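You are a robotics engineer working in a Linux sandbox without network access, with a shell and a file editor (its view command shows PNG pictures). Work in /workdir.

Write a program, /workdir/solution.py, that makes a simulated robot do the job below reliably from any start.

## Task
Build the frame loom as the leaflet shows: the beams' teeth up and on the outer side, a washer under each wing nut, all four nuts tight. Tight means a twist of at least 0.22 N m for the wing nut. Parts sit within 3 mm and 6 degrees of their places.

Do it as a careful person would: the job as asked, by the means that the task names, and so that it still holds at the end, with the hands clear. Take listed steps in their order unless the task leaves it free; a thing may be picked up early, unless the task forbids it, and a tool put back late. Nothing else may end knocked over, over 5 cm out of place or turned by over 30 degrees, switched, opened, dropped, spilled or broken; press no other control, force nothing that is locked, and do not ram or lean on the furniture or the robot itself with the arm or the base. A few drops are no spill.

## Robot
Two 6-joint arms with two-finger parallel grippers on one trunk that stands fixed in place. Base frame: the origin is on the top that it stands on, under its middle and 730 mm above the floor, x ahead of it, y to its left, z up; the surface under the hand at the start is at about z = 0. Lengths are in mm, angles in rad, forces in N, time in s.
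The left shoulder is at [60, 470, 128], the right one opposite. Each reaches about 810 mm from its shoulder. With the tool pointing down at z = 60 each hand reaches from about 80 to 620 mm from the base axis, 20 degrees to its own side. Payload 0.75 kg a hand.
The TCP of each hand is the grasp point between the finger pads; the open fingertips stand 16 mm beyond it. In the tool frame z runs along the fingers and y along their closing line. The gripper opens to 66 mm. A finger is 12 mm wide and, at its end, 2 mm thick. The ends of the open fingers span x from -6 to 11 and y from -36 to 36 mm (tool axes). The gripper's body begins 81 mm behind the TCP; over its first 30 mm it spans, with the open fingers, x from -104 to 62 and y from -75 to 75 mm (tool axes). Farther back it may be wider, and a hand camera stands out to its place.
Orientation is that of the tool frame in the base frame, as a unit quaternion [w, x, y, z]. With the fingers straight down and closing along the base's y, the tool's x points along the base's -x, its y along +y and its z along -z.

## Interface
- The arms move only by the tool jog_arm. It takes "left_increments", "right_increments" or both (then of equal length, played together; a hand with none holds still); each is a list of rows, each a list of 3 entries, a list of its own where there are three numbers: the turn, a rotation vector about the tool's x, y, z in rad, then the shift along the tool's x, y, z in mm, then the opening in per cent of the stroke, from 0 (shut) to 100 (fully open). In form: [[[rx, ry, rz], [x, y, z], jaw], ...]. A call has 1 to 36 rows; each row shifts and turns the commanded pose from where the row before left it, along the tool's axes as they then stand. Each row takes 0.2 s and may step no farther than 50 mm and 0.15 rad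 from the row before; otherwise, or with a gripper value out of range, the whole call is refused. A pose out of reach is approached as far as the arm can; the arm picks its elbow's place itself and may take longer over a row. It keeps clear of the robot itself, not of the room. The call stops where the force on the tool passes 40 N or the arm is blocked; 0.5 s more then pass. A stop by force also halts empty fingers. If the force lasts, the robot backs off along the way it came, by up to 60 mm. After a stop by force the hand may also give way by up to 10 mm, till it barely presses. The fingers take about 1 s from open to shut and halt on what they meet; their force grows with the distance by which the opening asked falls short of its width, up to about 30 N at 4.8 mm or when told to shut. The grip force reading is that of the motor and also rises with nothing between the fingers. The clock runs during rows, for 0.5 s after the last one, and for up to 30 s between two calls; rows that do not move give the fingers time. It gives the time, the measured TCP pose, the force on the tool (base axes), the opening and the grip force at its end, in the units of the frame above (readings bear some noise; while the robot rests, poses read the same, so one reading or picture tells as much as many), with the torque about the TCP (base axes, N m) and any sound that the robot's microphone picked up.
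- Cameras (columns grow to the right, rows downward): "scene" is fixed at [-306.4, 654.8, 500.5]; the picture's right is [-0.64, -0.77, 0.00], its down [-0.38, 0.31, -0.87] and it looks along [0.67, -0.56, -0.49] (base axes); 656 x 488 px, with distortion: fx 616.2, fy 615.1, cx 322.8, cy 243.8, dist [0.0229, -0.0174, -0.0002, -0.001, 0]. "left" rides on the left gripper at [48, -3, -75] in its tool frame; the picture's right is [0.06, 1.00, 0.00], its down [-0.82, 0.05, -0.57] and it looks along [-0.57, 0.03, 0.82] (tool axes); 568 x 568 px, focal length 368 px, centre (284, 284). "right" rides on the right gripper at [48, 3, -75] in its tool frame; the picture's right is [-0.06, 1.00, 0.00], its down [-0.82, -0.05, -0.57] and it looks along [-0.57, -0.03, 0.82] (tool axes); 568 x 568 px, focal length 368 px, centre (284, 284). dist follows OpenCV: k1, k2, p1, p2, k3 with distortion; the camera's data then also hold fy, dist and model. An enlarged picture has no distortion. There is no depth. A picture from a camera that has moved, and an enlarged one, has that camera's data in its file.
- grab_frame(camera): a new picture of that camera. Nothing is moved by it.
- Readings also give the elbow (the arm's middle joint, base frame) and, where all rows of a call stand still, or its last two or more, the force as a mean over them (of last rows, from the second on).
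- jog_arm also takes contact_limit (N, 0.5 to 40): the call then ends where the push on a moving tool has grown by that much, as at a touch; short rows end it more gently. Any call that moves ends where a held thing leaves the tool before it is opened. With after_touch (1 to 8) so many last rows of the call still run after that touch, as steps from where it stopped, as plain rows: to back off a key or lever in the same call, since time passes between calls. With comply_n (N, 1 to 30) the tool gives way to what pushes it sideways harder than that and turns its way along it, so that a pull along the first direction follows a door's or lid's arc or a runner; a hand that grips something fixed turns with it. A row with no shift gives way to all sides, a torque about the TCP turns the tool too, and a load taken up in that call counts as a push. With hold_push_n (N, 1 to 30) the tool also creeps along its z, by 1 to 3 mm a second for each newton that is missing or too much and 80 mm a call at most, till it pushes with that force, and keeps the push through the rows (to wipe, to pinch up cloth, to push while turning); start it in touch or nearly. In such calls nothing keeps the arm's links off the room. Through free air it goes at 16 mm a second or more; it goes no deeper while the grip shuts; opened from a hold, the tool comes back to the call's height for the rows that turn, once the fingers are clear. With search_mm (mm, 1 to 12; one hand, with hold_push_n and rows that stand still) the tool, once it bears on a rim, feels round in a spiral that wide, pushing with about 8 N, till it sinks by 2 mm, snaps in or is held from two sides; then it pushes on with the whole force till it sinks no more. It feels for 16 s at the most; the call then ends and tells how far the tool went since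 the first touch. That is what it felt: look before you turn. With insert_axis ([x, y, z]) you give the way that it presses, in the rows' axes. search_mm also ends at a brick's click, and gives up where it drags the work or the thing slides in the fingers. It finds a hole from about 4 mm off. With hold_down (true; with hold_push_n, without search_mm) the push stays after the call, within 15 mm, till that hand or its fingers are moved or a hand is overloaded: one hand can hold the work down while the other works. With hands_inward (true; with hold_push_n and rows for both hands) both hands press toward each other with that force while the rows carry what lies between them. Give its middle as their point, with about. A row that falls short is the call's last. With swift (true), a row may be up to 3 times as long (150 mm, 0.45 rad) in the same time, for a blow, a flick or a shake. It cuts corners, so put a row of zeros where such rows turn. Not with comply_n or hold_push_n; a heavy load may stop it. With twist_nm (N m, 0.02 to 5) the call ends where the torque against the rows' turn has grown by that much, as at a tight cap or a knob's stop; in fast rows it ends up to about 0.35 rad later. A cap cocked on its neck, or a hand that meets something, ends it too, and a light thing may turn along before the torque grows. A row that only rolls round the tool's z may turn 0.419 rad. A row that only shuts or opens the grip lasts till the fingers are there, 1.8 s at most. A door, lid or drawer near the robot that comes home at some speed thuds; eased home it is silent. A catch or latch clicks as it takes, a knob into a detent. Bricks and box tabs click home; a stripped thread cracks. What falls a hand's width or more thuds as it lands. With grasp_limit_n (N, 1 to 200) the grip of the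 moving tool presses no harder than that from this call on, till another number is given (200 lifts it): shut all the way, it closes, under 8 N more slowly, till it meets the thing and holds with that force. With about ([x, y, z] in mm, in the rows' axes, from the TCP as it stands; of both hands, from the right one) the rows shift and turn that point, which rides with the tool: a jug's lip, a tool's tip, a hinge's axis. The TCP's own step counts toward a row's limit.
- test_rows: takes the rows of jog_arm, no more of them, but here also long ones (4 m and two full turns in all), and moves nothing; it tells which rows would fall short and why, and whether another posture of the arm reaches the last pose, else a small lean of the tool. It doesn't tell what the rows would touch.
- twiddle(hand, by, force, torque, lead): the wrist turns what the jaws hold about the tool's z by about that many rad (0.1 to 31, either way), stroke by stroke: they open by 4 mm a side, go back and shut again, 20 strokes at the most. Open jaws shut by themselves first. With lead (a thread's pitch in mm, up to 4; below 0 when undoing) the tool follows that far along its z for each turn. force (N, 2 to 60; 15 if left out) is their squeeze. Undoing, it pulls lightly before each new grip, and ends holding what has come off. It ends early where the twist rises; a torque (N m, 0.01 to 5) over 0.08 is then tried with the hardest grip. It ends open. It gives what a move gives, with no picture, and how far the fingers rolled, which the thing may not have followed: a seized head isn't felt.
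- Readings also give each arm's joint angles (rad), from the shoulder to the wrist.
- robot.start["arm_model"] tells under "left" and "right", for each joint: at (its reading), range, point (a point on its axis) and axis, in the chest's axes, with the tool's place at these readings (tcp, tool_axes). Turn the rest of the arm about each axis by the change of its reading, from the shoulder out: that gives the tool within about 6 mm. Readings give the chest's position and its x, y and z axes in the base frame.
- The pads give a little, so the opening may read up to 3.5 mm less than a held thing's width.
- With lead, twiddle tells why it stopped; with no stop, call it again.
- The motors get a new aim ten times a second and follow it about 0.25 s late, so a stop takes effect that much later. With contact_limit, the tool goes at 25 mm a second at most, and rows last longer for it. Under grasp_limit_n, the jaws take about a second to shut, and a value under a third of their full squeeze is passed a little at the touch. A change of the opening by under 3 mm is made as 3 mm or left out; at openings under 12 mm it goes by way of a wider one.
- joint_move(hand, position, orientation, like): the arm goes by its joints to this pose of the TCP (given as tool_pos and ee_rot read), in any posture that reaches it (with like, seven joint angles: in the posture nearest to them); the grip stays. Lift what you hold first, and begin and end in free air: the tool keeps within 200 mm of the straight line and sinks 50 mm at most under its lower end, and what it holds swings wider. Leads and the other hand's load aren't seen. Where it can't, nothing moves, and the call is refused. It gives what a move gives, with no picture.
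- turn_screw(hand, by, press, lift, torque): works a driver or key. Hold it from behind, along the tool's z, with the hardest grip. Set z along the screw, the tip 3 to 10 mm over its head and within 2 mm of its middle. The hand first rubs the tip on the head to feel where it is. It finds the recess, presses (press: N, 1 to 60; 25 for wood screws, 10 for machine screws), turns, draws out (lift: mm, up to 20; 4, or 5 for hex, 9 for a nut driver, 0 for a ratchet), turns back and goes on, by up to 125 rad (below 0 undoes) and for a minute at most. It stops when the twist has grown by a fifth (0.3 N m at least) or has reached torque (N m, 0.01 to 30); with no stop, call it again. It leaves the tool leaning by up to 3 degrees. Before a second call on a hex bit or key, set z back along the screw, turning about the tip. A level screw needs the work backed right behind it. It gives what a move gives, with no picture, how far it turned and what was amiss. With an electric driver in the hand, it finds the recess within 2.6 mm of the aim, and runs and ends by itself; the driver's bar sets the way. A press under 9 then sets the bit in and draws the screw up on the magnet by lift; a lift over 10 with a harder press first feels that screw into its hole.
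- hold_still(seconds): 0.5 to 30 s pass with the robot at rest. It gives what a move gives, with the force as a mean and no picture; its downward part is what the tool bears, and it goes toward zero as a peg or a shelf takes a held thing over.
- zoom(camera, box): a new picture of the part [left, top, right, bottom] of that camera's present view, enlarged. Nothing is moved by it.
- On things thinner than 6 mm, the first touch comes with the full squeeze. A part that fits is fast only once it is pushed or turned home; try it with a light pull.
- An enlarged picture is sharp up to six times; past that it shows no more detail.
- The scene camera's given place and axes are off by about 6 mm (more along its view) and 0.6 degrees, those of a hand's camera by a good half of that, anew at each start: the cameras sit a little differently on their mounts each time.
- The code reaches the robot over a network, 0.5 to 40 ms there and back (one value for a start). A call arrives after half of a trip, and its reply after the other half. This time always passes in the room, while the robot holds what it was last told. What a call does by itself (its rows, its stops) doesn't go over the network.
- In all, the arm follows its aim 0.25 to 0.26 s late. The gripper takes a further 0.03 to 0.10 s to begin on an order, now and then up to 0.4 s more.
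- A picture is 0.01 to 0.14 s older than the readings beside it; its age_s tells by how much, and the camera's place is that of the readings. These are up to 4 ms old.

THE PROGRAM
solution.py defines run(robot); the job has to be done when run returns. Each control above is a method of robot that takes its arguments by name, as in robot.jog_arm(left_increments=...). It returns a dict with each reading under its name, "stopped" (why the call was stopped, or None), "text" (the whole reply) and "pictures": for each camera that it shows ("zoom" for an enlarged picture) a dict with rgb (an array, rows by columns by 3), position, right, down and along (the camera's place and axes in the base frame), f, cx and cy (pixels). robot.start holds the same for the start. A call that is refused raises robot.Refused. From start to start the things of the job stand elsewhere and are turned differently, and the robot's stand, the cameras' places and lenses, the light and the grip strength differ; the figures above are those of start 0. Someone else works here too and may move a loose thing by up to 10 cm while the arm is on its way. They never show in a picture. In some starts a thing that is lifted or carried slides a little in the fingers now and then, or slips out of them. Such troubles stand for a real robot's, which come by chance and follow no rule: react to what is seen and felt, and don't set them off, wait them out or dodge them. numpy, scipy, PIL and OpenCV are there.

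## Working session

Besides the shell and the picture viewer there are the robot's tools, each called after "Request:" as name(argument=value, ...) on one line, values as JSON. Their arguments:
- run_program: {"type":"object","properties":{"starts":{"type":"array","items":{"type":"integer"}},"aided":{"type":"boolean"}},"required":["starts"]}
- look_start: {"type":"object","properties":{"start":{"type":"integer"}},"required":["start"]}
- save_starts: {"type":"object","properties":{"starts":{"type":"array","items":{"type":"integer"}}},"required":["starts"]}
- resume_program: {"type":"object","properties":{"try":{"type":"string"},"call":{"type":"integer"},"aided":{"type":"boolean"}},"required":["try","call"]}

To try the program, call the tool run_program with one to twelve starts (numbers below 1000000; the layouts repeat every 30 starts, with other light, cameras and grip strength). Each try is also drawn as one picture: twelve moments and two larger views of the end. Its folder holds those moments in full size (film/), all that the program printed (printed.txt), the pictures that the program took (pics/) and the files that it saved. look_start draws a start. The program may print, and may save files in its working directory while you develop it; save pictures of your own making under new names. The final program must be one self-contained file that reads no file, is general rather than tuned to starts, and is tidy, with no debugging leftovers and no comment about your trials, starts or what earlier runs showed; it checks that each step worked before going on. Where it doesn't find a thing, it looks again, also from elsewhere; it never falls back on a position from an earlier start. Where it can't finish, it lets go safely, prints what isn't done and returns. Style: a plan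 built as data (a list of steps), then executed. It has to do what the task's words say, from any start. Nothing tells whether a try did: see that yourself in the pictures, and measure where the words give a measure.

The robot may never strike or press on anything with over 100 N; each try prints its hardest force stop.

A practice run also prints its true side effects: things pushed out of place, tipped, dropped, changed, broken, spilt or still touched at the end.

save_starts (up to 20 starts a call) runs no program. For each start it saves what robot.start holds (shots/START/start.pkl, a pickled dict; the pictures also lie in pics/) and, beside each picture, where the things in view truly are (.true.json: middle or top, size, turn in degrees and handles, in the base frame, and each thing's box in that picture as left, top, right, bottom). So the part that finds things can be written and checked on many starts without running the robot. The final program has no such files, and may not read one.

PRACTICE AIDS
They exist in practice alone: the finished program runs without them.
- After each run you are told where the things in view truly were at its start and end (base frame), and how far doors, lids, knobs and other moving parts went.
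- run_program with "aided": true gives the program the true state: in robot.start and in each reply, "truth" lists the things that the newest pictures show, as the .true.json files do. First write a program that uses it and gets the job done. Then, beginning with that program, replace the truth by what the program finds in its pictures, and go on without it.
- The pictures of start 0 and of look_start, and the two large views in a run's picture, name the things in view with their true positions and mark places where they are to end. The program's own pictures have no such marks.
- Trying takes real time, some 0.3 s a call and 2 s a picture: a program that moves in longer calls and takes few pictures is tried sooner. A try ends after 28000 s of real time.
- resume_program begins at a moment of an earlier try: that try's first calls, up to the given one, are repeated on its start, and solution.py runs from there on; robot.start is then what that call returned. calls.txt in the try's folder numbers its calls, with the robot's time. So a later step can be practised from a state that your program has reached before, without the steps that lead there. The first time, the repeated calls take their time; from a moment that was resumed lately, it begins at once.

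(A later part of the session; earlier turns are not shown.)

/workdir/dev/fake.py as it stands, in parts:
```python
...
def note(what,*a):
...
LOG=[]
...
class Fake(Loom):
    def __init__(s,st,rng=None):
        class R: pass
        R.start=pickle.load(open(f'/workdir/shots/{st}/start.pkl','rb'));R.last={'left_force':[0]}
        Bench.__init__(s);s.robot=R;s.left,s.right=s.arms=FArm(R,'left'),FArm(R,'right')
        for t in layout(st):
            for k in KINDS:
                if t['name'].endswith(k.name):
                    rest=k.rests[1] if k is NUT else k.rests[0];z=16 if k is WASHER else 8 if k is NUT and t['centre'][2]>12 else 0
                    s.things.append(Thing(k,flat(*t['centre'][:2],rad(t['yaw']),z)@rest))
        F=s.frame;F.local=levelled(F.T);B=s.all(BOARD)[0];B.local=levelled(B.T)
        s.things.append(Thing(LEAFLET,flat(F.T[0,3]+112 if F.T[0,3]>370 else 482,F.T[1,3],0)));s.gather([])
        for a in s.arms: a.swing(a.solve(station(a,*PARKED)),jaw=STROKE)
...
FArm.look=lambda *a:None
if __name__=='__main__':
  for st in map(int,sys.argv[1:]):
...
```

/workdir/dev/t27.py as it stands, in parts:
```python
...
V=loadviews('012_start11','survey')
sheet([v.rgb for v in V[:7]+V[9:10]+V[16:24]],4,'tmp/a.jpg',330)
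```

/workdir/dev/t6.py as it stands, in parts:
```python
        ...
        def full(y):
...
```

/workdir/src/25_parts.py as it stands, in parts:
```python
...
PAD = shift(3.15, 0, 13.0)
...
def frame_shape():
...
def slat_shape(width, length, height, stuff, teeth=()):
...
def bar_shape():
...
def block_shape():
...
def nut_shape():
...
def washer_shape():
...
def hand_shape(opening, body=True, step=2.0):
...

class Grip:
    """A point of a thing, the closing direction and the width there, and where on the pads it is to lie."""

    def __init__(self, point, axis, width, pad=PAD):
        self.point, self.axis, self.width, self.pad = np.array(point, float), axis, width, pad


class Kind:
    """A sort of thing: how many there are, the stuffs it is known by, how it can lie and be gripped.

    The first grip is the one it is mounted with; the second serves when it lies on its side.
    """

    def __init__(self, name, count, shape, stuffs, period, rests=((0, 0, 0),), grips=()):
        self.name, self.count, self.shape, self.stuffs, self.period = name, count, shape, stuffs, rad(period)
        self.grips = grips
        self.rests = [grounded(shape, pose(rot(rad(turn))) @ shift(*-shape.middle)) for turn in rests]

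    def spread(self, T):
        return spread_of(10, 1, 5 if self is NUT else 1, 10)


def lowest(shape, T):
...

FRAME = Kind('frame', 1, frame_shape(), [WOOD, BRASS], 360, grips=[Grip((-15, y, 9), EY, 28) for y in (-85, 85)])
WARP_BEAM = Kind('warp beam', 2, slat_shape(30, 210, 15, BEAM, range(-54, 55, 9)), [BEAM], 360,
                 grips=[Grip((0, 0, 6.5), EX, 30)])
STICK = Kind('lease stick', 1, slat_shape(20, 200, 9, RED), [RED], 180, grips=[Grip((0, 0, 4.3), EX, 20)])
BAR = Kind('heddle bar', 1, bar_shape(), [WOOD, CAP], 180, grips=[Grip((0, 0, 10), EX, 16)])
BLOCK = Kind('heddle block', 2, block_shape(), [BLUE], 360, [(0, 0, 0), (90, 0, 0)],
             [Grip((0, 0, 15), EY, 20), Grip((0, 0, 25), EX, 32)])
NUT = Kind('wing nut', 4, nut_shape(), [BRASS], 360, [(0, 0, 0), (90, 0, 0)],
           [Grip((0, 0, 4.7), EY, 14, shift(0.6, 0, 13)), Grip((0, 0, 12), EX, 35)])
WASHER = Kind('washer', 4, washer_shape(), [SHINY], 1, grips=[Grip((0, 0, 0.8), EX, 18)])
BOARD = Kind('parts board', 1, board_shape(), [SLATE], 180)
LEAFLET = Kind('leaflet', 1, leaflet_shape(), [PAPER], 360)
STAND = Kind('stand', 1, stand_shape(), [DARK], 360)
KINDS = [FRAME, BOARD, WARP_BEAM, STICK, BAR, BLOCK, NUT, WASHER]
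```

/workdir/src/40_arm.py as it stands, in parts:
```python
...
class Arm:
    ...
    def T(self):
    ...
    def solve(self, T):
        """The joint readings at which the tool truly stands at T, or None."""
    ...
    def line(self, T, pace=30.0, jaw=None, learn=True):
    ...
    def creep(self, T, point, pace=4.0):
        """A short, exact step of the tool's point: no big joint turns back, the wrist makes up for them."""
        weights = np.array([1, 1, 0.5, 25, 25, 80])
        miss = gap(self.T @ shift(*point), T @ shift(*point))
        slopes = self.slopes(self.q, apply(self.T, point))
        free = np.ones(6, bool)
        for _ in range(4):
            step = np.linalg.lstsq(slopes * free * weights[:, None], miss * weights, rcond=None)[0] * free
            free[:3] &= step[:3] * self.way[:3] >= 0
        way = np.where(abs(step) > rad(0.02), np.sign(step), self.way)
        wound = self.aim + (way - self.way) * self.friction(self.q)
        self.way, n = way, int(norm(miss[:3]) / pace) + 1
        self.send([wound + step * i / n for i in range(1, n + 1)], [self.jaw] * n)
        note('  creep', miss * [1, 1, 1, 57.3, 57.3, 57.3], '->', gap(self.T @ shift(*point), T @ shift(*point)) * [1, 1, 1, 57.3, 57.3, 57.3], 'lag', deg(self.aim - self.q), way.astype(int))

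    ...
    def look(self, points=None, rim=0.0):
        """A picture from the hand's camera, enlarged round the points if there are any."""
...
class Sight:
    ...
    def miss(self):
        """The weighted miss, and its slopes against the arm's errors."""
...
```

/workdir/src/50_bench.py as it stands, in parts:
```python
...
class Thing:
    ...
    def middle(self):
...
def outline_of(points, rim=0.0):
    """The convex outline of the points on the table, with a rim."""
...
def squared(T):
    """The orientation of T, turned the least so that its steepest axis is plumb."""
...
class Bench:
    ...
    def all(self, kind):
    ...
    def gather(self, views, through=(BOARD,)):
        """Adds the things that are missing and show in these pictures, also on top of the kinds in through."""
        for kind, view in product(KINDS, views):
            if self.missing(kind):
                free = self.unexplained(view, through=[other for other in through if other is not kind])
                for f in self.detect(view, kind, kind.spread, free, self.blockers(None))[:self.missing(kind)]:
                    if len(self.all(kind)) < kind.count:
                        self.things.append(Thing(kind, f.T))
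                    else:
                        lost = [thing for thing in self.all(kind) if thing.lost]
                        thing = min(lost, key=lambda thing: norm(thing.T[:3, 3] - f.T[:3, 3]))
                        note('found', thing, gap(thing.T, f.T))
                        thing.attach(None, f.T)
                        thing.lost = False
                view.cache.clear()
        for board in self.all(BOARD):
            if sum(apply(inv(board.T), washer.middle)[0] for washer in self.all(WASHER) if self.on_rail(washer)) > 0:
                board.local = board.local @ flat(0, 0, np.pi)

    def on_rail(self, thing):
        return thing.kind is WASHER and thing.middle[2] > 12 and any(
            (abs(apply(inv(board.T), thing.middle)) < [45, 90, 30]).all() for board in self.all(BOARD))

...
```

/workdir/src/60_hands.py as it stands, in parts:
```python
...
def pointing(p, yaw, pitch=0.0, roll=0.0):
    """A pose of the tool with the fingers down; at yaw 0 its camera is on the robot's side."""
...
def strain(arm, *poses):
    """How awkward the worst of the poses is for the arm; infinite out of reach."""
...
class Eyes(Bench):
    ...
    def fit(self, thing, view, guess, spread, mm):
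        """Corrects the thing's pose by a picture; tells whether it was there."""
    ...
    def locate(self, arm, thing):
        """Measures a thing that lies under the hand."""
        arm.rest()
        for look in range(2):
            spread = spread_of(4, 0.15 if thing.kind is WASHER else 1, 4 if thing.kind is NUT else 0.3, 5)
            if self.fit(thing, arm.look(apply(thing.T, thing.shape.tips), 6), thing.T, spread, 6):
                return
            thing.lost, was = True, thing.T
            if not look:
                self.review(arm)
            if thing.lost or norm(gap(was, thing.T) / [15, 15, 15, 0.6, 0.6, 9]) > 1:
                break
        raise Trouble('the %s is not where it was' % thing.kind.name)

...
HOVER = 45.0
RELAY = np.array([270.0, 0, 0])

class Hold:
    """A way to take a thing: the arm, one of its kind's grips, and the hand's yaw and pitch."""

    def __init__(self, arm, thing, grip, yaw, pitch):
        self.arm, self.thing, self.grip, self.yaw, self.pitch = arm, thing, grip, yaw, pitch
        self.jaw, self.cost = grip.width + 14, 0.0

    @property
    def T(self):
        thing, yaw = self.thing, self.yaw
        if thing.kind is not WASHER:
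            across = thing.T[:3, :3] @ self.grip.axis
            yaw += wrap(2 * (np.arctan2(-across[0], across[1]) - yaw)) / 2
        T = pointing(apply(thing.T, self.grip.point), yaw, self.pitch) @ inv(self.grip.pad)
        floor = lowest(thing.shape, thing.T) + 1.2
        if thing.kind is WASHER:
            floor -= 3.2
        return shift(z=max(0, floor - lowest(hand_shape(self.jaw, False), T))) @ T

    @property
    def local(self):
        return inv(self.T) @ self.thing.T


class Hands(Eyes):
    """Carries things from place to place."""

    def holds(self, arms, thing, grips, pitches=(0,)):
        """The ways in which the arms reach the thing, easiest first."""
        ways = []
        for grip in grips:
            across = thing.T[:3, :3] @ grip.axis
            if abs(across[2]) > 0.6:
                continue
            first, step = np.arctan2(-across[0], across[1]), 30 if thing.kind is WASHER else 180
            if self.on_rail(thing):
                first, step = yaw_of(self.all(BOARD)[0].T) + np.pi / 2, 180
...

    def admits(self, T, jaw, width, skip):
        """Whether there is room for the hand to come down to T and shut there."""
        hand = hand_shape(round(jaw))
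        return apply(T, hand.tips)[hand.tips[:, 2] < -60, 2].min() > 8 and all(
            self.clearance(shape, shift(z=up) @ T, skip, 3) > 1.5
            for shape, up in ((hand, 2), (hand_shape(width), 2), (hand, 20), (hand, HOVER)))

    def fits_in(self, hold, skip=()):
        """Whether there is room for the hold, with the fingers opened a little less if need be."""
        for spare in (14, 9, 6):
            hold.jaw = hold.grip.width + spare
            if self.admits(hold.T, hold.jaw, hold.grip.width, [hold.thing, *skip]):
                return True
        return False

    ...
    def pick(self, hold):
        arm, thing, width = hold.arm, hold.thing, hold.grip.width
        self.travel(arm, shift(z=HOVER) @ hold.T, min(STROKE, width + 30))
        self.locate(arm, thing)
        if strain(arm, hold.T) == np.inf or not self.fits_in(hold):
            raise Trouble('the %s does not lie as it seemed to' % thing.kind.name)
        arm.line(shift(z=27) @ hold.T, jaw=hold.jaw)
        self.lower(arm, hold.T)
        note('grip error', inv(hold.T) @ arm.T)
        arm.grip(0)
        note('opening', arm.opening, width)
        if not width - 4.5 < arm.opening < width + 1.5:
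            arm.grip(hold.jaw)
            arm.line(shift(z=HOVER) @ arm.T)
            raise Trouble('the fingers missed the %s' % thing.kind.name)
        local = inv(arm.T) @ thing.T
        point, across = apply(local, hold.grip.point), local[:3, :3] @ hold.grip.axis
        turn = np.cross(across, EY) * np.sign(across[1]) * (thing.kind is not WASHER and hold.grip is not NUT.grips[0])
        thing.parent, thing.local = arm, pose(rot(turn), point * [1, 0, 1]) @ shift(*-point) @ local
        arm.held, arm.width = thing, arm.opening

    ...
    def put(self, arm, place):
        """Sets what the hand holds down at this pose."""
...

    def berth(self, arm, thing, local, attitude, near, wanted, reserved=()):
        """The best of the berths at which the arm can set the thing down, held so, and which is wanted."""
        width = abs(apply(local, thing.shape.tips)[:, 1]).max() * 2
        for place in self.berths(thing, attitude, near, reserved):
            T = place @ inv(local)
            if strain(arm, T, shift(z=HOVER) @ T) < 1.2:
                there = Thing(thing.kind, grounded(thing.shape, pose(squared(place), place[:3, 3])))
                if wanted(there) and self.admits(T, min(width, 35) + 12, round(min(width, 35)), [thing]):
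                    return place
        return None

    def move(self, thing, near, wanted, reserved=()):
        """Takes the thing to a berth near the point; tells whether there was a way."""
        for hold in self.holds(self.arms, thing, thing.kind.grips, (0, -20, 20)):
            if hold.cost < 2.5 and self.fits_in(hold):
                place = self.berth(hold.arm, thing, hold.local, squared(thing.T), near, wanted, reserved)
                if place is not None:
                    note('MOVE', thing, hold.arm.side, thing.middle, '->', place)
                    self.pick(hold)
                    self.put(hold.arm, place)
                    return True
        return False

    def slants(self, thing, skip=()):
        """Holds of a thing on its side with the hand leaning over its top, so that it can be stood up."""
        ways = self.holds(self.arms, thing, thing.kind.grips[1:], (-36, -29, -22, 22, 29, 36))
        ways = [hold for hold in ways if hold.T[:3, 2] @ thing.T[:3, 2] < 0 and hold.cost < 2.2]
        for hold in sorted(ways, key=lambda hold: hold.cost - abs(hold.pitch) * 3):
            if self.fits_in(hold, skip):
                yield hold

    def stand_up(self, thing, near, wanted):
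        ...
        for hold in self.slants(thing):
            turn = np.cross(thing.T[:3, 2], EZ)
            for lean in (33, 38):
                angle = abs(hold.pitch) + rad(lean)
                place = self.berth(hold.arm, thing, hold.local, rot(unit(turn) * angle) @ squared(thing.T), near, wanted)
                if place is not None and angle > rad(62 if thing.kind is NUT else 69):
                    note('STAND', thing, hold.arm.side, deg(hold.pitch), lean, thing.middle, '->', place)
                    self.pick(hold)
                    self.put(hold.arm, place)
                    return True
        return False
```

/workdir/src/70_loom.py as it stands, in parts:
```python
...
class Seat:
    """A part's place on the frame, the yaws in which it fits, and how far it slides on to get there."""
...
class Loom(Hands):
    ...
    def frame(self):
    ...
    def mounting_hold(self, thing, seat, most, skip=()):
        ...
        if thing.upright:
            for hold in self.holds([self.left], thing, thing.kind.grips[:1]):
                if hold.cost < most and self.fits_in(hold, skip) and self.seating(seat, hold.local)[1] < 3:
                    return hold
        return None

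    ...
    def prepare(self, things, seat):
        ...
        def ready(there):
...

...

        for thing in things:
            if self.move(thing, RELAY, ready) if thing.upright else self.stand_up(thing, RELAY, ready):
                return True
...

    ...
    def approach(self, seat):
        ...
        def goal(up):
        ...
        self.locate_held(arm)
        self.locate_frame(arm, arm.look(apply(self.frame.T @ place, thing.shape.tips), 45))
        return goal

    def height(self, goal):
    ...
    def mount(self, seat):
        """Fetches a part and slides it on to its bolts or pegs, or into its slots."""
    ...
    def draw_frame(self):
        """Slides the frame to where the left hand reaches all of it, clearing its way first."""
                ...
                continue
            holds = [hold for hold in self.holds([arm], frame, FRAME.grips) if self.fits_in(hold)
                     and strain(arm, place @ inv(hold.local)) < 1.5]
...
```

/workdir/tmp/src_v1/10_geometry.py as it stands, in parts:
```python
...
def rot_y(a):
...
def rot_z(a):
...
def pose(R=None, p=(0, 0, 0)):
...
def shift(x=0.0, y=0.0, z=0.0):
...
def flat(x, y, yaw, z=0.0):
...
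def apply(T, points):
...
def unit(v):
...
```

```bash
cd /workdir; python - <<'E'
p='src/40_arm.py'; s=open(p).read()
s=s.replace("""        free = np.ones(6, bool)
        for _ in range(4):
            step = np.linalg.lstsq(slopes * free * weights[:, None], miss * weights, rcond=None)[0] * free
            free[:3] &= step[:3] * self.way[:3] >= 0
""","""        free, sinking = np.ones(6, bool), np.linalg.solve(slopes, np.eye(6)[2] * miss[2])
        for _ in range(4):
            step = np.linalg.lstsq(slopes * free * weights[:, None], miss * weights, rcond=None)[0] * free
            free[:3] &= ((step * self.way >= 0) | (step * sinking > rad(0.15) ** 2))[:3]
""")
s=s.replace("no big joint turns back, the wrist makes up for them.","the wrist makes up for big joints that would have to turn back.")
open(p,'w').write(s)
p='src/70_loom.py'; s=open(p).read()
s=s.replace("""thing.shape.tips), 45))
        return goal""","""thing.shape.tips), 45))
        arm.line(goal(seat.depth + 21))
        return goal""")
open(p,'w').write(s)
E
cat > dev/t30.py <<'E'
exec(open('/workdir/dev/fake.py').read().split("if __name__")[0])
def top(j,f):
    im=np.full((950,750,3),255,np.uint8);P=lambda p:np.int32(np.c_[p[:,0]+50,580-p[:,1]])
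    for t in j.things:
        for c in t.shape.corners: cv2.polylines(im,[P(outline_of(apply(t.T,c)))],True,(0,0,0) if t.parent is None else (0,0,255))
    for y in(470,-470): cv2.circle(im,(110,580-y),550,(0,160,0))
    return cv2.rotate(im,cv2.ROTATE_90_COUNTERCLOCKWISE)
ims=[]
for st in map(int,sys.argv[1:]):
    LOG.clear();j=Fake(st);s=np.sign(j.frame.T[1,0])
    try:
        j.mount(Seat(WARP_BEAM,130*s,0,RAIL,[0 if s>0 else 180],27));j.draw_frame();j.mount(Seat(WARP_BEAM,-130*s,0,RAIL,[180 if s>0 else 0],27))
        for b in BOLTS[:len(j.all(WASHER))]: j.mount(Seat(WASHER,*b,BEAM_TOP,range(0,360,30),12))
        for b in BOLTS[:len(j.all(NUT))]: j.mount(Seat(NUT,*b,BEAM_TOP+1.6,range(0,360,30),10.4))
        j.mount(Seat(STICK,-60,0,RAIL,[0,180],13.5))
        for y in(-85,85): j.mount(Seat(BLOCK,25,y,RAIL,[0,180],13.5))
        j.mount(Seat(BAR,25,0,38,[0,180],16))
    except (Trouble,Stopped) as e:
        print(st,e,[(k.name[-5:],len(j.all(k))) for k in KINDS if len(j.all(k))!=k.count]);im=top(j,0);cv2.putText(im,str(st),(20,60),0,2,(255,0,0),3);ims.append(cv2.resize(im,None,fx=.55,fy=.55,interpolation=cv2.INTER_AREA))
while len(ims)%3: ims.append(ims[0]*0)
cv2.imwrite('tmp/a.jpg',np.vstack([np.hstack(ims[i:i+3]) for i in range(0,len(ims),3)]))
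E
python dev/t30.py $(seq 0 29)
```

```text
8 no lease stick can be taken [('g nut', 3)]
11 no heddle block can be taken []
12 no washer can be taken []
15 no wing nut can be taken []
16 no wing nut can be taken []
18 there is no place for the frame []
19 no wing nut can be taken []
21 no wing nut can be taken [('g nut', 3)]
22 there is no place for the frame []
23 no wing nut can be taken []
24 no wing nut can be taken []
28 no wing nut can be taken []
29 no wing nut can be taken []
```

View /workdir/tmp/a.jpg

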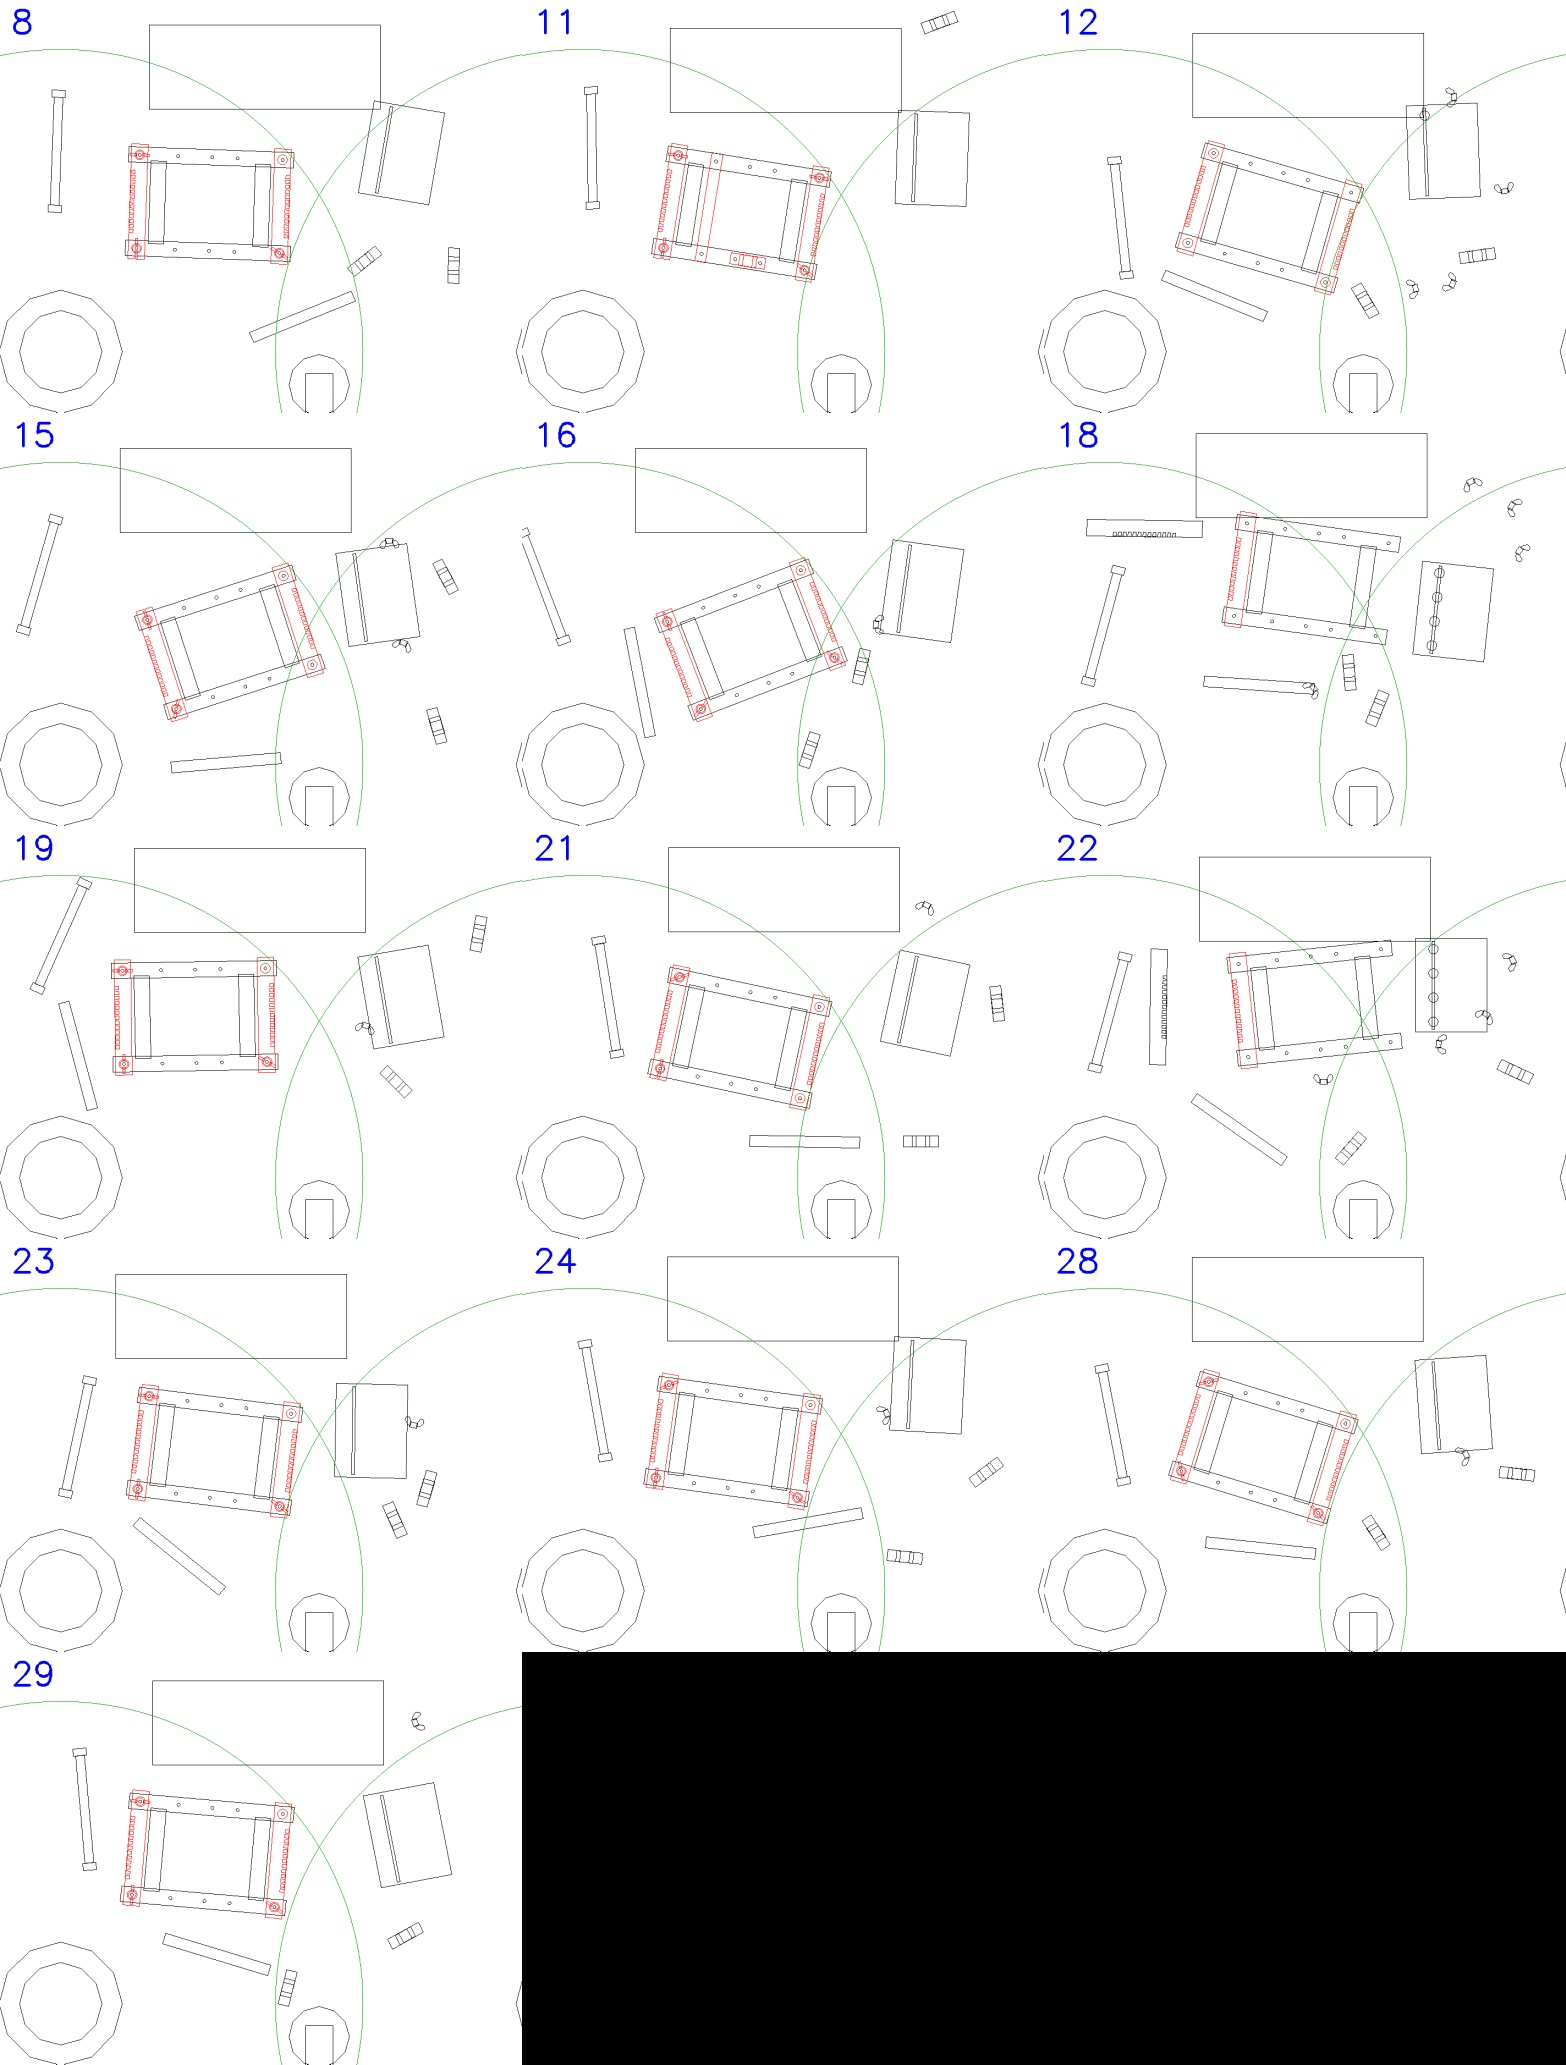

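```bash
cd /workdir; python - <<'E'
p='src/25_parts.py'; s=open(p).read()
a=s.index('class Grip:'); b=s.index('class Kind:')
s=s[:a]+'''MOUNTING, TURNING, MOVING = range(3)


class Grip:
    """What a grip is good for; its point, closing direction and width; where on the pads the point is to lie."""

    def __init__(self, use, point, axis, width, pad=PAD):
        self.use, self.point, self.axis, self.width, self.pad = use, np.array(point, float), axis, width, pad


def slat_grips(height, width):
    return [Grip(MOVING if y else MOUNTING, (0, y, height), EX, width) for y in (0, -45, 45)]


'''+s[b:]
s=s.replace('''how it can lie and be gripped.

    The first grip is the one it is mounted with; the second serves when it lies on its side.
    """''','''how it can lie and be gripped."""''')
a=s.index("FRAME = Kind("); b=s.index("BOARD = Kind(")
s=s[:a]+'''FRAME = Kind('frame', 1, frame_shape(), [WOOD, BRASS], 360,
             grips=[Grip(MOVING, (-15, y, 9), EY, 28) for y in (-85, 85)])
WARP_BEAM = Kind('warp beam', 2, slat_shape(30, 210, 15, BEAM, range(-54, 55, 9)), [BEAM], 360, grips=slat_grips(6.5, 30))
STICK = Kind('lease stick', 1, slat_shape(20, 200, 9, RED), [RED], 180, grips=slat_grips(4.3, 20))
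BAR = Kind('heddle bar', 1, bar_shape(), [WOOD, CAP], 180, grips=slat_grips(10, 16))
BLOCK = Kind('heddle block', 2, block_shape(), [BLUE], 360, [(0, 0, 0), (90, 0, 0)],
             [Grip(MOUNTING, (0, 0, 15), EY, 20), Grip(TURNING, (0, 0, 27), EX, 32), Grip(MOVING, (0, 0, 20), EZ, 40)])
NUT = Kind('wing nut', 4, nut_shape(), [BRASS], 360, [(0, 0, 0), (90, 0, 0)],
           [Grip(MOUNTING, (0, 0, 4.7), EY, 14, shift(0.6, 0, 13)), Grip(TURNING, (0, 0, 12), EX, 35),
            Grip(MOVING, (0, 0, 5.5), EZ, 11)] + [Grip(MOVING, (x, 0, 9.5), EZ, 17) for x in (-11.5, 11.5)])
WASHER = Kind('washer', 4, washer_shape(), [SHINY], 1,
              grips=[Grip(MOUNTING, (0, 0, 0.8), rot_z(rad(yaw))[:, 0], 18) for yaw in range(0, 180, 30)])
'''+s[b:]
open(p,'w').write(s)

p='src/50_bench.py'; s=open(p).read()
s=s.replace("""            if sum(apply(inv(board.T), washer.middle)[0] for washer in self.all(WASHER) if self.on_rail(washer)) > 0:
                board.local = board.local @ flat(0, 0, np.pi)
""","""            railed = list(filter(self.on_rail, self.all(WASHER)))
            if sum(apply(inv(board.T), washer.middle)[0] for washer in railed) > 0:
                board.local = board.local @ flat(0, 0, np.pi)
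            for washer in railed:
                washer.local = pose(board.T[:3, :3], washer.T[:3, 3])
""")
s=s.replace("return thing.kind is WASHER and thing.middle[2] > 12 and any(","return thing.kind is WASHER and thing.parent is None and thing.middle[2] > 12 and any(")
open(p,'w').write(s)

p='src/60_hands.py'; s=open(p).read()
a=s.index("class Hold:"); b=s.index("    def admits(self")
s=s[:a]+'''class Hold:
    """A way to take a thing: the arm, one of its kind's grips, which way round, and the hand's pitch."""

    def __init__(self, arm, thing, grip, sense, pitch):
        self.arm, self.thing, self.grip, self.sense, self.pitch = arm, thing, grip, sense, pitch
        self.jaw = grip.width + 14
        T = self.T
        self.cost = strain(arm, T, shift(z=HOVER) @ T) + abs(pitch) * 1.2

    @property
    def T(self):
        place = self.thing.T
        across = self.sense * place[:3, :3] @ self.grip.axis
        down = unit(across * across[2] - EZ)
        R = np.c_[np.cross(across, down), across, down] @ rot_y(self.pitch)
        T = pose(R, apply(place, self.grip.point)) @ inv(self.grip.pad)
        floor = lowest(self.thing.shape, place) + (-1.8 if self.thing.kind is WASHER else 1.0)
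        return shift(z=max(0, floor - lowest(hand_shape(self.grip.width + 4, False), T))) @ T

    @property
    def local(self):
        return inv(self.T) @ self.thing.T


class Hands(Eyes):
    """Carries things from place to place."""

    def holds(self, arms, thing, use, pitches=(0,)):
        """The ways in which the arms reach the thing, easiest first."""
        grips = [grip for grip in thing.kind.grips[:1 if self.on_rail(thing) else None]
                 if use in (grip.use, MOVING) and abs(thing.T[2, :3] @ grip.axis) < 0.6]
        ways = [Hold(arm, thing, grip, sense, rad(pitch))
                for grip, arm, sense, pitch in product(grips, arms, (1, -1), pitches)]
        return sorted((hold for hold in ways if hold.cost < np.inf), key=lambda hold: hold.cost + 0.5 * hold.grip.use)

'''+s[b:]
s=s.replace("""        for spare in (14, 9, 6):
            hold.jaw = hold.grip.width + spare""","""        for spare in (14, 9, 6):
            hold.jaw = hold.grip.width + spare""")
s=s.replace(""" * np.sign(across[1]) * (thing.kind is not WASHER and hold.grip is not NUT.grips[0])""",""" * np.sign(across[1])""")
s=s.replace("self.holds(self.arms, thing, thing.kind.grips, (0, -20, 20))","self.holds(self.arms, thing, MOVING, (0, -20, 20, -36, 36))")
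s=s.replace("self.holds(self.arms, thing, thing.kind.grips[1:], (-36","self.holds(self.arms, thing, TURNING, (-36")
s=s.replace("if hold.cost < 2.5 and self.fits_in(hold):","if hold.cost < 3.5 and self.fits_in(hold):")
s=s.replace("""    def berth(self, arm, thing, local, attitude, near, wanted, reserved=()):
        \"\"\"The best of the berths at which the arm can set the thing down, held so, and which is wanted.\"\"\"
        width = abs(apply(local, thing.shape.tips)[:, 1]).max() * 2
""","""    def berth(self, arm, thing, local, width, attitude, near, wanted, reserved=()):
        \"\"\"The best of the berths at which the arm can set the thing down, held so, and which is wanted.\"\"\"
""")
s=s.replace("self.admits(T, min(width, 35) + 12, round(min(width, 35)), [thing])","self.admits(T, width + 12, width, [thing])")
s=s.replace("hold.local, squared(thing.T), near","hold.local, hold.grip.width, squared(thing.T), near")
s=s.replace("""            turn = np.cross(thing.T[:3, 2], EZ)
            for lean in (33, 38):
                angle = abs(hold.pitch) + rad(lean)
                place = self.berth(hold.arm, thing, hold.local, rot(unit(turn) * angle) @ squared(thing.T), near, wanted)
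                if place is not None and angle > rad(62 if thing.kind is NUT else 69):
                    note('STAND', thing, hold.arm.side, deg(hold.pitch), lean, thing.middle, '->', place)
                    self.pick(hold)
                    self.put(hold.arm, place)
                    return True
        return False
""","""            local = hold.local
            attitude = (pointing((0, 0, 0), 0, -np.sign(hold.pitch) * rad(36)) @ local)[:3, :3]
            if attitude[2, 2] > np.cos(rad(26 if thing.kind is NUT else 20)):
                place = self.berth(hold.arm, thing, local, hold.grip.width, attitude, near, wanted)
                if place is not None:
                    note('STAND', thing, hold.arm.side, deg(hold.pitch), deg(np.arccos(attitude[2, 2])), thing.middle, '->', place)
                    self.pick(hold)
                    self.put(hold.arm, place)
                    return True
        return False
""")
s=s.replace("(-36, -29, -22, 22, 29, 36))","(-36, -29, 29, 36))")
s=s.replace("""            if self.fit(thing, arm.look(apply(thing.T, thing.shape.tips), 6), thing.T, spread, 6):
                return
""","""            if self.fit(thing, arm.look(apply(thing.T, thing.shape.tips), 6), thing.T, spread, 6):
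                if thing.upright and thing.T[2, 2] > np.cos(rad(8)):
                    thing.local = pose(squared(thing.T), thing.T[:3, 3])
                return
""")
open(p,'w').write(s)
p='src/70_loom.py'; s=open(p).read()
s=s.replace("self.holds([self.left], thing, thing.kind.grips[:1])","self.holds([self.left], thing, MOUNTING)")
s=s.replace("self.holds([arm], frame, FRAME.grips)","self.holds([arm], frame, MOVING)")
s=s.replace("""            if self.move(thing, RELAY, ready) if""","""            if self.move(thing, RELAY if thing.shape.size < 50 else thing.middle, ready) if""")
open(p,'w').write(s)
p='dev/fake.py'; s=open(p).read()
s=s.replace("flat(F.T[0,3]+112 if F.T[0,3]>370 else 482,F.T[1,3],0)","flat(max(482,apply(F.T,F.shape.tips)[:,0].max()+6),F.T[1,3]+12,0)")
open(p,'w').write(s)
E
(python dev/fake.py $(seq 0 14) > tmp/f1.txt 2>&1 &  python dev/fake.py $(seq 15 29) > tmp/f2.txt 2>&1; wait); cat tmp/f1.txt tmp/f2.txt | sed 's/ F:[-0-9,]*\( M\)/\1/g; s/w w w w/W/; s/S:nut/S/g; s/M:/M/g' | cut -c1-170
```

```text
0 4s 476 Mbeaml F:-50,130,0 W Sl-29/24 Sr36/18 Sr-36/17 Sr36/17 Mblockr
1 4s 442 Mblockl Mbeaml W Sl-36/17 Sr-29/24 Sr-36/18
2 4s 517 Mblockl Mstickl F:-80,100,0 W Sr-36/17 Sr29/24 Sr36/17 Mnutr Sr-36/17 Mblockr
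3 4s 481 Mblockl Mstickl F:-70,40,-12 W Sr36/17 Sr36/17 Sr-36/18 Sr-29/24
4 4s 493 Mstickl F:-60,50,-12 W Sr36/18 Sr36/18 Sr-36/17 Mnutl Sl-36/17 Mblockr
5 5s 531 Mbeaml F:-50,80,0 W Sr36/17 Mnutl Sr36/17 Mnutr Sr36/17 Mnutr Sr-36/17 Mblockr
6 5s 489 F:-70,30,24 W Sl-36/17 Sr-36/18 Sr36/17 Sr36/17 Mblockr Mblockr
7 4s 478 Mbeaml F:-60,80,0 W Sl-36/18 Sr-36/18 Sr-29/25 Mnutr Sr-36/17
8 4s 477 F:-60,100,0 W Sr-36/17 Sr-36/17 Mnutr Sr36/17 Mstickl Mblockr Mblockr
9 4s 474 Mbeaml Mstickl Mnutl F:-70,100,0 W Sl36/17 Sr-36/18 Mnutr Sr-36/18
10 4s 452 Mstickl Mnutl F:-70,80,-12 W Sr-29/25 Sr-36/17 Mnutl Sl36/18
11 4s 483 F:-70,80,-12 W Sr-29/24 Sr-36/17 Sr-29/24 Sr29/24 Mblockr Mblockr
12 4s 498 Mstickl F:-70,70,-12 W Sr29/24 Sr36/18 Sr36/17 Mnutr Sr-29/24 Mblockr
13 4s 533 Mstickl F:-70,90,-12 W Sr-36/17 Sr-36/17 Mnutl Sr-36/17 Mnutr Sr36/17 Mblockr Mblockr
14 4s 455 Mblockl F:-60,0,-12 w w w Sl-29/24 Sr36/17 Sr-36/17 Sr36/17 Mblockl
15 3s 357 F:-10,10,12 W Sr36/18 Mnutr Sr-36/17 Mnutr Sr36/17 TROUBLE no wing nut can be taken
16 4s 373 Mstickl F:-60,0,12 W Sr-36/17 Mnutr Sr36/18 Mnutr Sr-36/17 TROUBLE no wing nut can be taken
17 9s 496 Mblockl Mstickl F:-130,20,24 W Sl-36/17 Sr36/17 Sr36/17 Mnutr Sr36/17
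18 4s 476 Mbeaml Mblockl F:-50,120,0 W Sl-29/25 Sr-29/24 Sr-29/24 Sr-29/24
19 4s 545 Mbeaml F:-70,70,-12 W Sr36/17 Mnutr Sr-36/17 Mnutr Sr36/18 Mnutr Sr36/17 Mblockr Mblockr
20 4s 480 Mstickl F:-50,110,0 W Sr-36/17 Sr36/17 Sr-29/25 Sr-36/17 Mblockl
21 4s 499 Mstickl Mbeaml W Sl-36/17 Sr-36/17 Mnutr Sr-36/17 Mblockr Mblockr
22 4s 509 Mnutl F:-60,100,-12 W Sl-36/17 Sr-36/18 Sr36/17 Mnutr Sr-36/18 Mblockl Mblockr
23 4s 532 F:-40,30,0 W Sr-29/24 Mnutl Sl-36/17 Mnutr Sr36/17 Mnutr Sr-36/17 Mblockr Mblockr
24 4s 535 Mnutl F:-70,90,-12 W Sr-36/18 Sr36/17 Sr-36/17 Mnutr Sl-36/17 Mstickl Mblockr Mblockr
25 4s 511 Mblockl Mnutl F:-90,110,-12 W Sr29/24 Sr36/18 Sr36/17 Mnutr Sr-36/18 Mblockr
26 4s 496 Mnutl F:-70,70,-12 W Sl36/18 Sr-36/17 Sr29/24 Mnutr Sr29/25 Mblockr
27 4s 479 Mbeaml F:-60,110,0 W Sr-29/24 Sl-36/17 Sr-36/17 Sr36/17 Mblockr
28 4s 492 Mstickl F:-80,80,-12 W Sl-29/25 Sr36/18 Sr-36/17 Mnutr Sr36/17 Mblockr
29 5s 548 Mbarl Mstickl Mnutl F:-50,110,0 W Sr-36/17 Sl36/17 Sr36/17 Mnutr Sr36/17 Mblockl Mblockr
```

```bash
cd /workdir; cp dev/x014.py solution.py
```

```text
(no output)
```

Request:
run_program(starts=[1,11,24])

```text
start 1: the program ran to its end; ended at 342 s after 263 calls; force stops 0; side effects: frame nut1 is still touched; picture: runs/014_start1/film.png
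truly, at the start (base frame, mm): loom frame middle [372.0, 112.0, 23.0], turned -94.0 degrees; warp beam middle [399.0, 312.0, 12.0], turned -87.0 degrees; warp beam middle [502.0, 377.0, 12.0], turned 83.0 degrees; washer middle [344.0, -128.0, 17.0], turned 90.0 degrees; washer middle [388.0, -128.0, 17.0], turned 90.0 degrees; washer middle [432.0, -128.0, 17.0], turned 90.0 degrees; washer middle [476.0, -128.0, 17.0], turned 90.0 degrees; heddle block middle [202.0, -67.0, 20.0], turned 84.0 degrees; heddle block middle [199.0, 16.0, 20.0], turned -13.0 degrees; heddle bar middle [358.0, 476.0, 12.0], turned 66.0 degrees; lease stick middle [122.0, 204.0, 5.0], turned 164.0 degrees; wing nut middle [296.0, -125.0, 7.0], turned -48.0 degrees; wing nut middle [389.0, -75.0, 7.0], turned 178.0 degrees; wing nut middle [254.0, -219.0, 7.0], turned 10.0 degrees; parts board middle [410.0, -160.0, 8.0], turned -90.0 degrees; leaflet middle [635.0, 98.0, 133.0], turned -91.0 degrees
truly, at the end (base frame, mm): loom frame middle [351.0, 196.0, 23.0], turned -106.0 degrees; warp beam middle [387.0, 321.0, 32.0], turned 74.0 degrees; warp beam middle [314.0, 71.0, 32.0], turned -106.0 degrees; washer middle [306.0, 344.0, 37.0], turned 172.0 degrees; washer middle [388.0, -128.0, 17.0], turned 90.0 degrees; washer middle [432.0, -128.0, 17.0], turned 90.0 degrees; washer middle [476.0, -128.0, 17.0], turned 90.0 degrees; heddle block middle [202.0, -67.0, 20.0], turned 84.0 degrees; heddle block middle [199.0, 16.0, 20.0], turned -13.0 degrees; heddle bar middle [358.0, 476.0, 12.0], turned 66.0 degrees; lease stick middle [122.0, 204.0, 5.0], turned 164.0 degrees; wing nut middle [296.0, -125.0, 7.0], turned -48.0 degrees; wing nut middle [306.0, 345.0, 78.0], turned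 12.0 degrees; wing nut middle [254.0, -219.0, 7.0], turned 10.0 degrees; wing nut middle [189.0, -174.0, 7.0], turned -7.0 degrees; kit box left lid wing middle [259.0, -546.0, 2.0], turned to 0.0 degrees (shut 90.0, open 0.0)
truly, parts that move: kit box lid flap turns from 90 (shut) to 0 (open) degrees: 0 at the start, 0 to 0 on the way, 0 at the end; kit box lid turns from 90 (shut) to 0 (open) degrees: 0 at the start, 0 to 0 on the way, 0 at the end; kit box left lid wing turns from 90 (shut) to 0 (open) degrees: 0 at the start, 0 to 0 on the way, 0 at the end

start 11: the program ran to its end; ended at 278 s after 213 calls; force stops 1, the hardest at 46 N; side effects: frame beam0 is still touched; frame washer0 is still touched; picture: runs/014_start11/film.png
truly, at the start (base frame, mm): loom frame middle [383.0, 101.0, 23.0], turned -87.0 degrees; warp beam middle [310.0, 315.0, 12.0], turned -84.0 degrees; warp beam middle [379.0, 392.0, 12.0], turned -90.0 degrees; washer middle [347.0, -132.0, 17.0], turned 88.0 degrees; washer middle [391.0, -133.0, 17.0], turned 88.0 degrees; washer middle [435.0, -135.0, 17.0], turned 88.0 degrees; washer middle [479.0, -137.0, 17.0], turned 88.0 degrees; heddle block middle [161.0, -113.0, 20.0], turned -170.0 degrees; heddle block middle [659.0, -179.0, 20.0], turned 110.0 degrees; heddle bar middle [431.0, 453.0, 12.0], turned 91.0 degrees; lease stick middle [137.0, 84.0, 5.0], turned 159.0 degrees; wing nut middle [491.0, -176.0, 15.0], turned 44.0 degrees; wing nut middle [292.0, -180.0, 7.0], turned -119.0 degrees; wing nut middle [496.0, -285.0, 7.0], turned 154.0 degrees; wing nut middle [377.0, -77.0, 7.0], turned -13.0 degrees; parts board middle [412.0, -166.0, 8.0], turned -92.0 degrees
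truly, at the end (base frame, mm): loom frame middle [322.0, 187.0, 23.0], turned -99.0 degrees; warp beam middle [342.0, 315.0, 32.0], turned 81.0 degrees; warp beam middle [302.0, 59.0, 32.0], turned -99.0 degrees; washer middle [259.0, 329.0, 39.0], turned 43.0 degrees; washer middle [391.0, -133.0, 17.0], turned 88.0 degrees; washer middle [435.0, -135.0, 17.0], turned 88.0 degrees; washer middle [479.0, -137.0, 17.0], turned 88.0 degrees; heddle block middle [161.0, -113.0, 20.0], turned -170.0 degrees; heddle block middle [659.0, -179.0, 20.0], turned 110.0 degrees; heddle bar middle [431.0, 453.0, 12.0], turned 91.0 degrees; lease stick middle [137.0, 84.0, 5.0], turned 159.0 degrees; wing nut middle [490.0, -177.0, 15.0], turned 44.0 degrees; wing nut middle [292.0, -180.0, 7.0], turned -119.0 degrees; wing nut middle [496.0, -285.0, 7.0], turned 154.0 degrees; wing nut middle [377.0, -77.0, 7.0], turned -13.0 degrees; kit box left lid wing middle [260.0, -546.0, 2.0], turned to 0.0 degrees (shut 90.0, open 0.0)
truly, parts that move: kit box lid flap turns from 90 (shut) to 0 (open) degrees: 0 at the start, 0 to 0 on the way, 0 at the end; kit box left lid wing turns from 90 (shut) to 0 (open) degrees: 0 at the start, 0 to 0 on the way, 0 at the end
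stopped in row 2 (left hand): the force on the tool passed its limit at 46 N (the readings are from after the stop); the commanded pose is now the measured one

start 24: the program ran to its end; ended at 313 s after 237 calls; force stops 0; side effects: none; picture: runs/014_start24/film.png
truly, at the start (base frame, mm): loom frame middle [402.0, 106.0, 23.0], turned -86.0 degrees; warp beam middle [393.0, 320.0, 12.0], turned -90.0 degrees; warp beam middle [440.0, 374.0, 12.0], turned -94.0 degrees; washer middle [370.0, -122.0, 17.0], turned 87.0 degrees; washer middle [414.0, -125.0, 17.0], turned 87.0 degrees; washer middle [458.0, -127.0, 17.0], turned 87.0 degrees; washer middle [501.0, -129.0, 17.0], turned 87.0 degrees; heddle block middle [276.0, -264.0, 20.0], turned -52.0 degrees; heddle block middle [122.0, -116.0, 20.0], turned 84.0 degrees; heddle bar middle [406.0, 447.0, 12.0], turned -80.0 degrees; lease stick middle [184.0, 60.0, 5.0], turned -170.0 degrees; wing nut middle [381.0, -79.0, 7.0], turned -155.0 degrees; wing nut middle [202.0, -103.0, 7.0], turned 112.0 degrees; wing nut middle [243.0, -125.0, 7.0], turned -95.0 degrees; wing nut middle [263.0, 16.0, 7.0], turned -78.0 degrees; parts board middle [434.0, -158.0, 8.0], turned -93.0 degrees
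truly, at the end (base frame, mm): loom frame middle [330.0, 183.0, 23.0], turned -98.0 degrees; warp beam middle [347.0, 312.0, 32.0], turned 82.0 degrees; warp beam middle [313.0, 54.0, 32.0], turned -98.0 degrees; washer middle [264.0, 323.0, 37.0], turned 137.0 degrees; washer middle [414.0, -124.0, 17.0], turned 87.0 degrees; washer middle [458.0, -127.0, 17.0], turned 87.0 degrees; washer middle [501.0, -129.0, 17.0], turned 87.0 degrees; heddle block middle [276.0, -264.0, 20.0], turned -52.0 degrees; heddle block middle [122.0, -116.0, 20.0], turned 84.0 degrees; heddle bar middle [406.0, 447.0, 12.0], turned -80.0 degrees; lease stick middle [184.0, 60.0, 5.0], turned -170.0 degrees; wing nut middle [381.0, -79.0, 7.0], turned -155.0 degrees; wing nut middle [202.0, -103.0, 7.0], turned 112.0 degrees; wing nut middle [243.0, -125.0, 7.0], turned -95.0 degrees; wing nut middle [269.0, -48.0, 7.0], turned -154.0 degrees; parts board middle [434.0, -158.0, 8.0], turned -93.0 degrees
truly, parts that move: kit box lid flap turns from 90 (shut) to 0 (open) degrees: 0 at the start, 0 to 0 on the way, 0 at the end; kit box right lid wing turns from 90 (shut) to 0 (open) degrees: 0 at the start, 0 to 0 on the way, 0 at the end
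the fingers missed the wing nut
```

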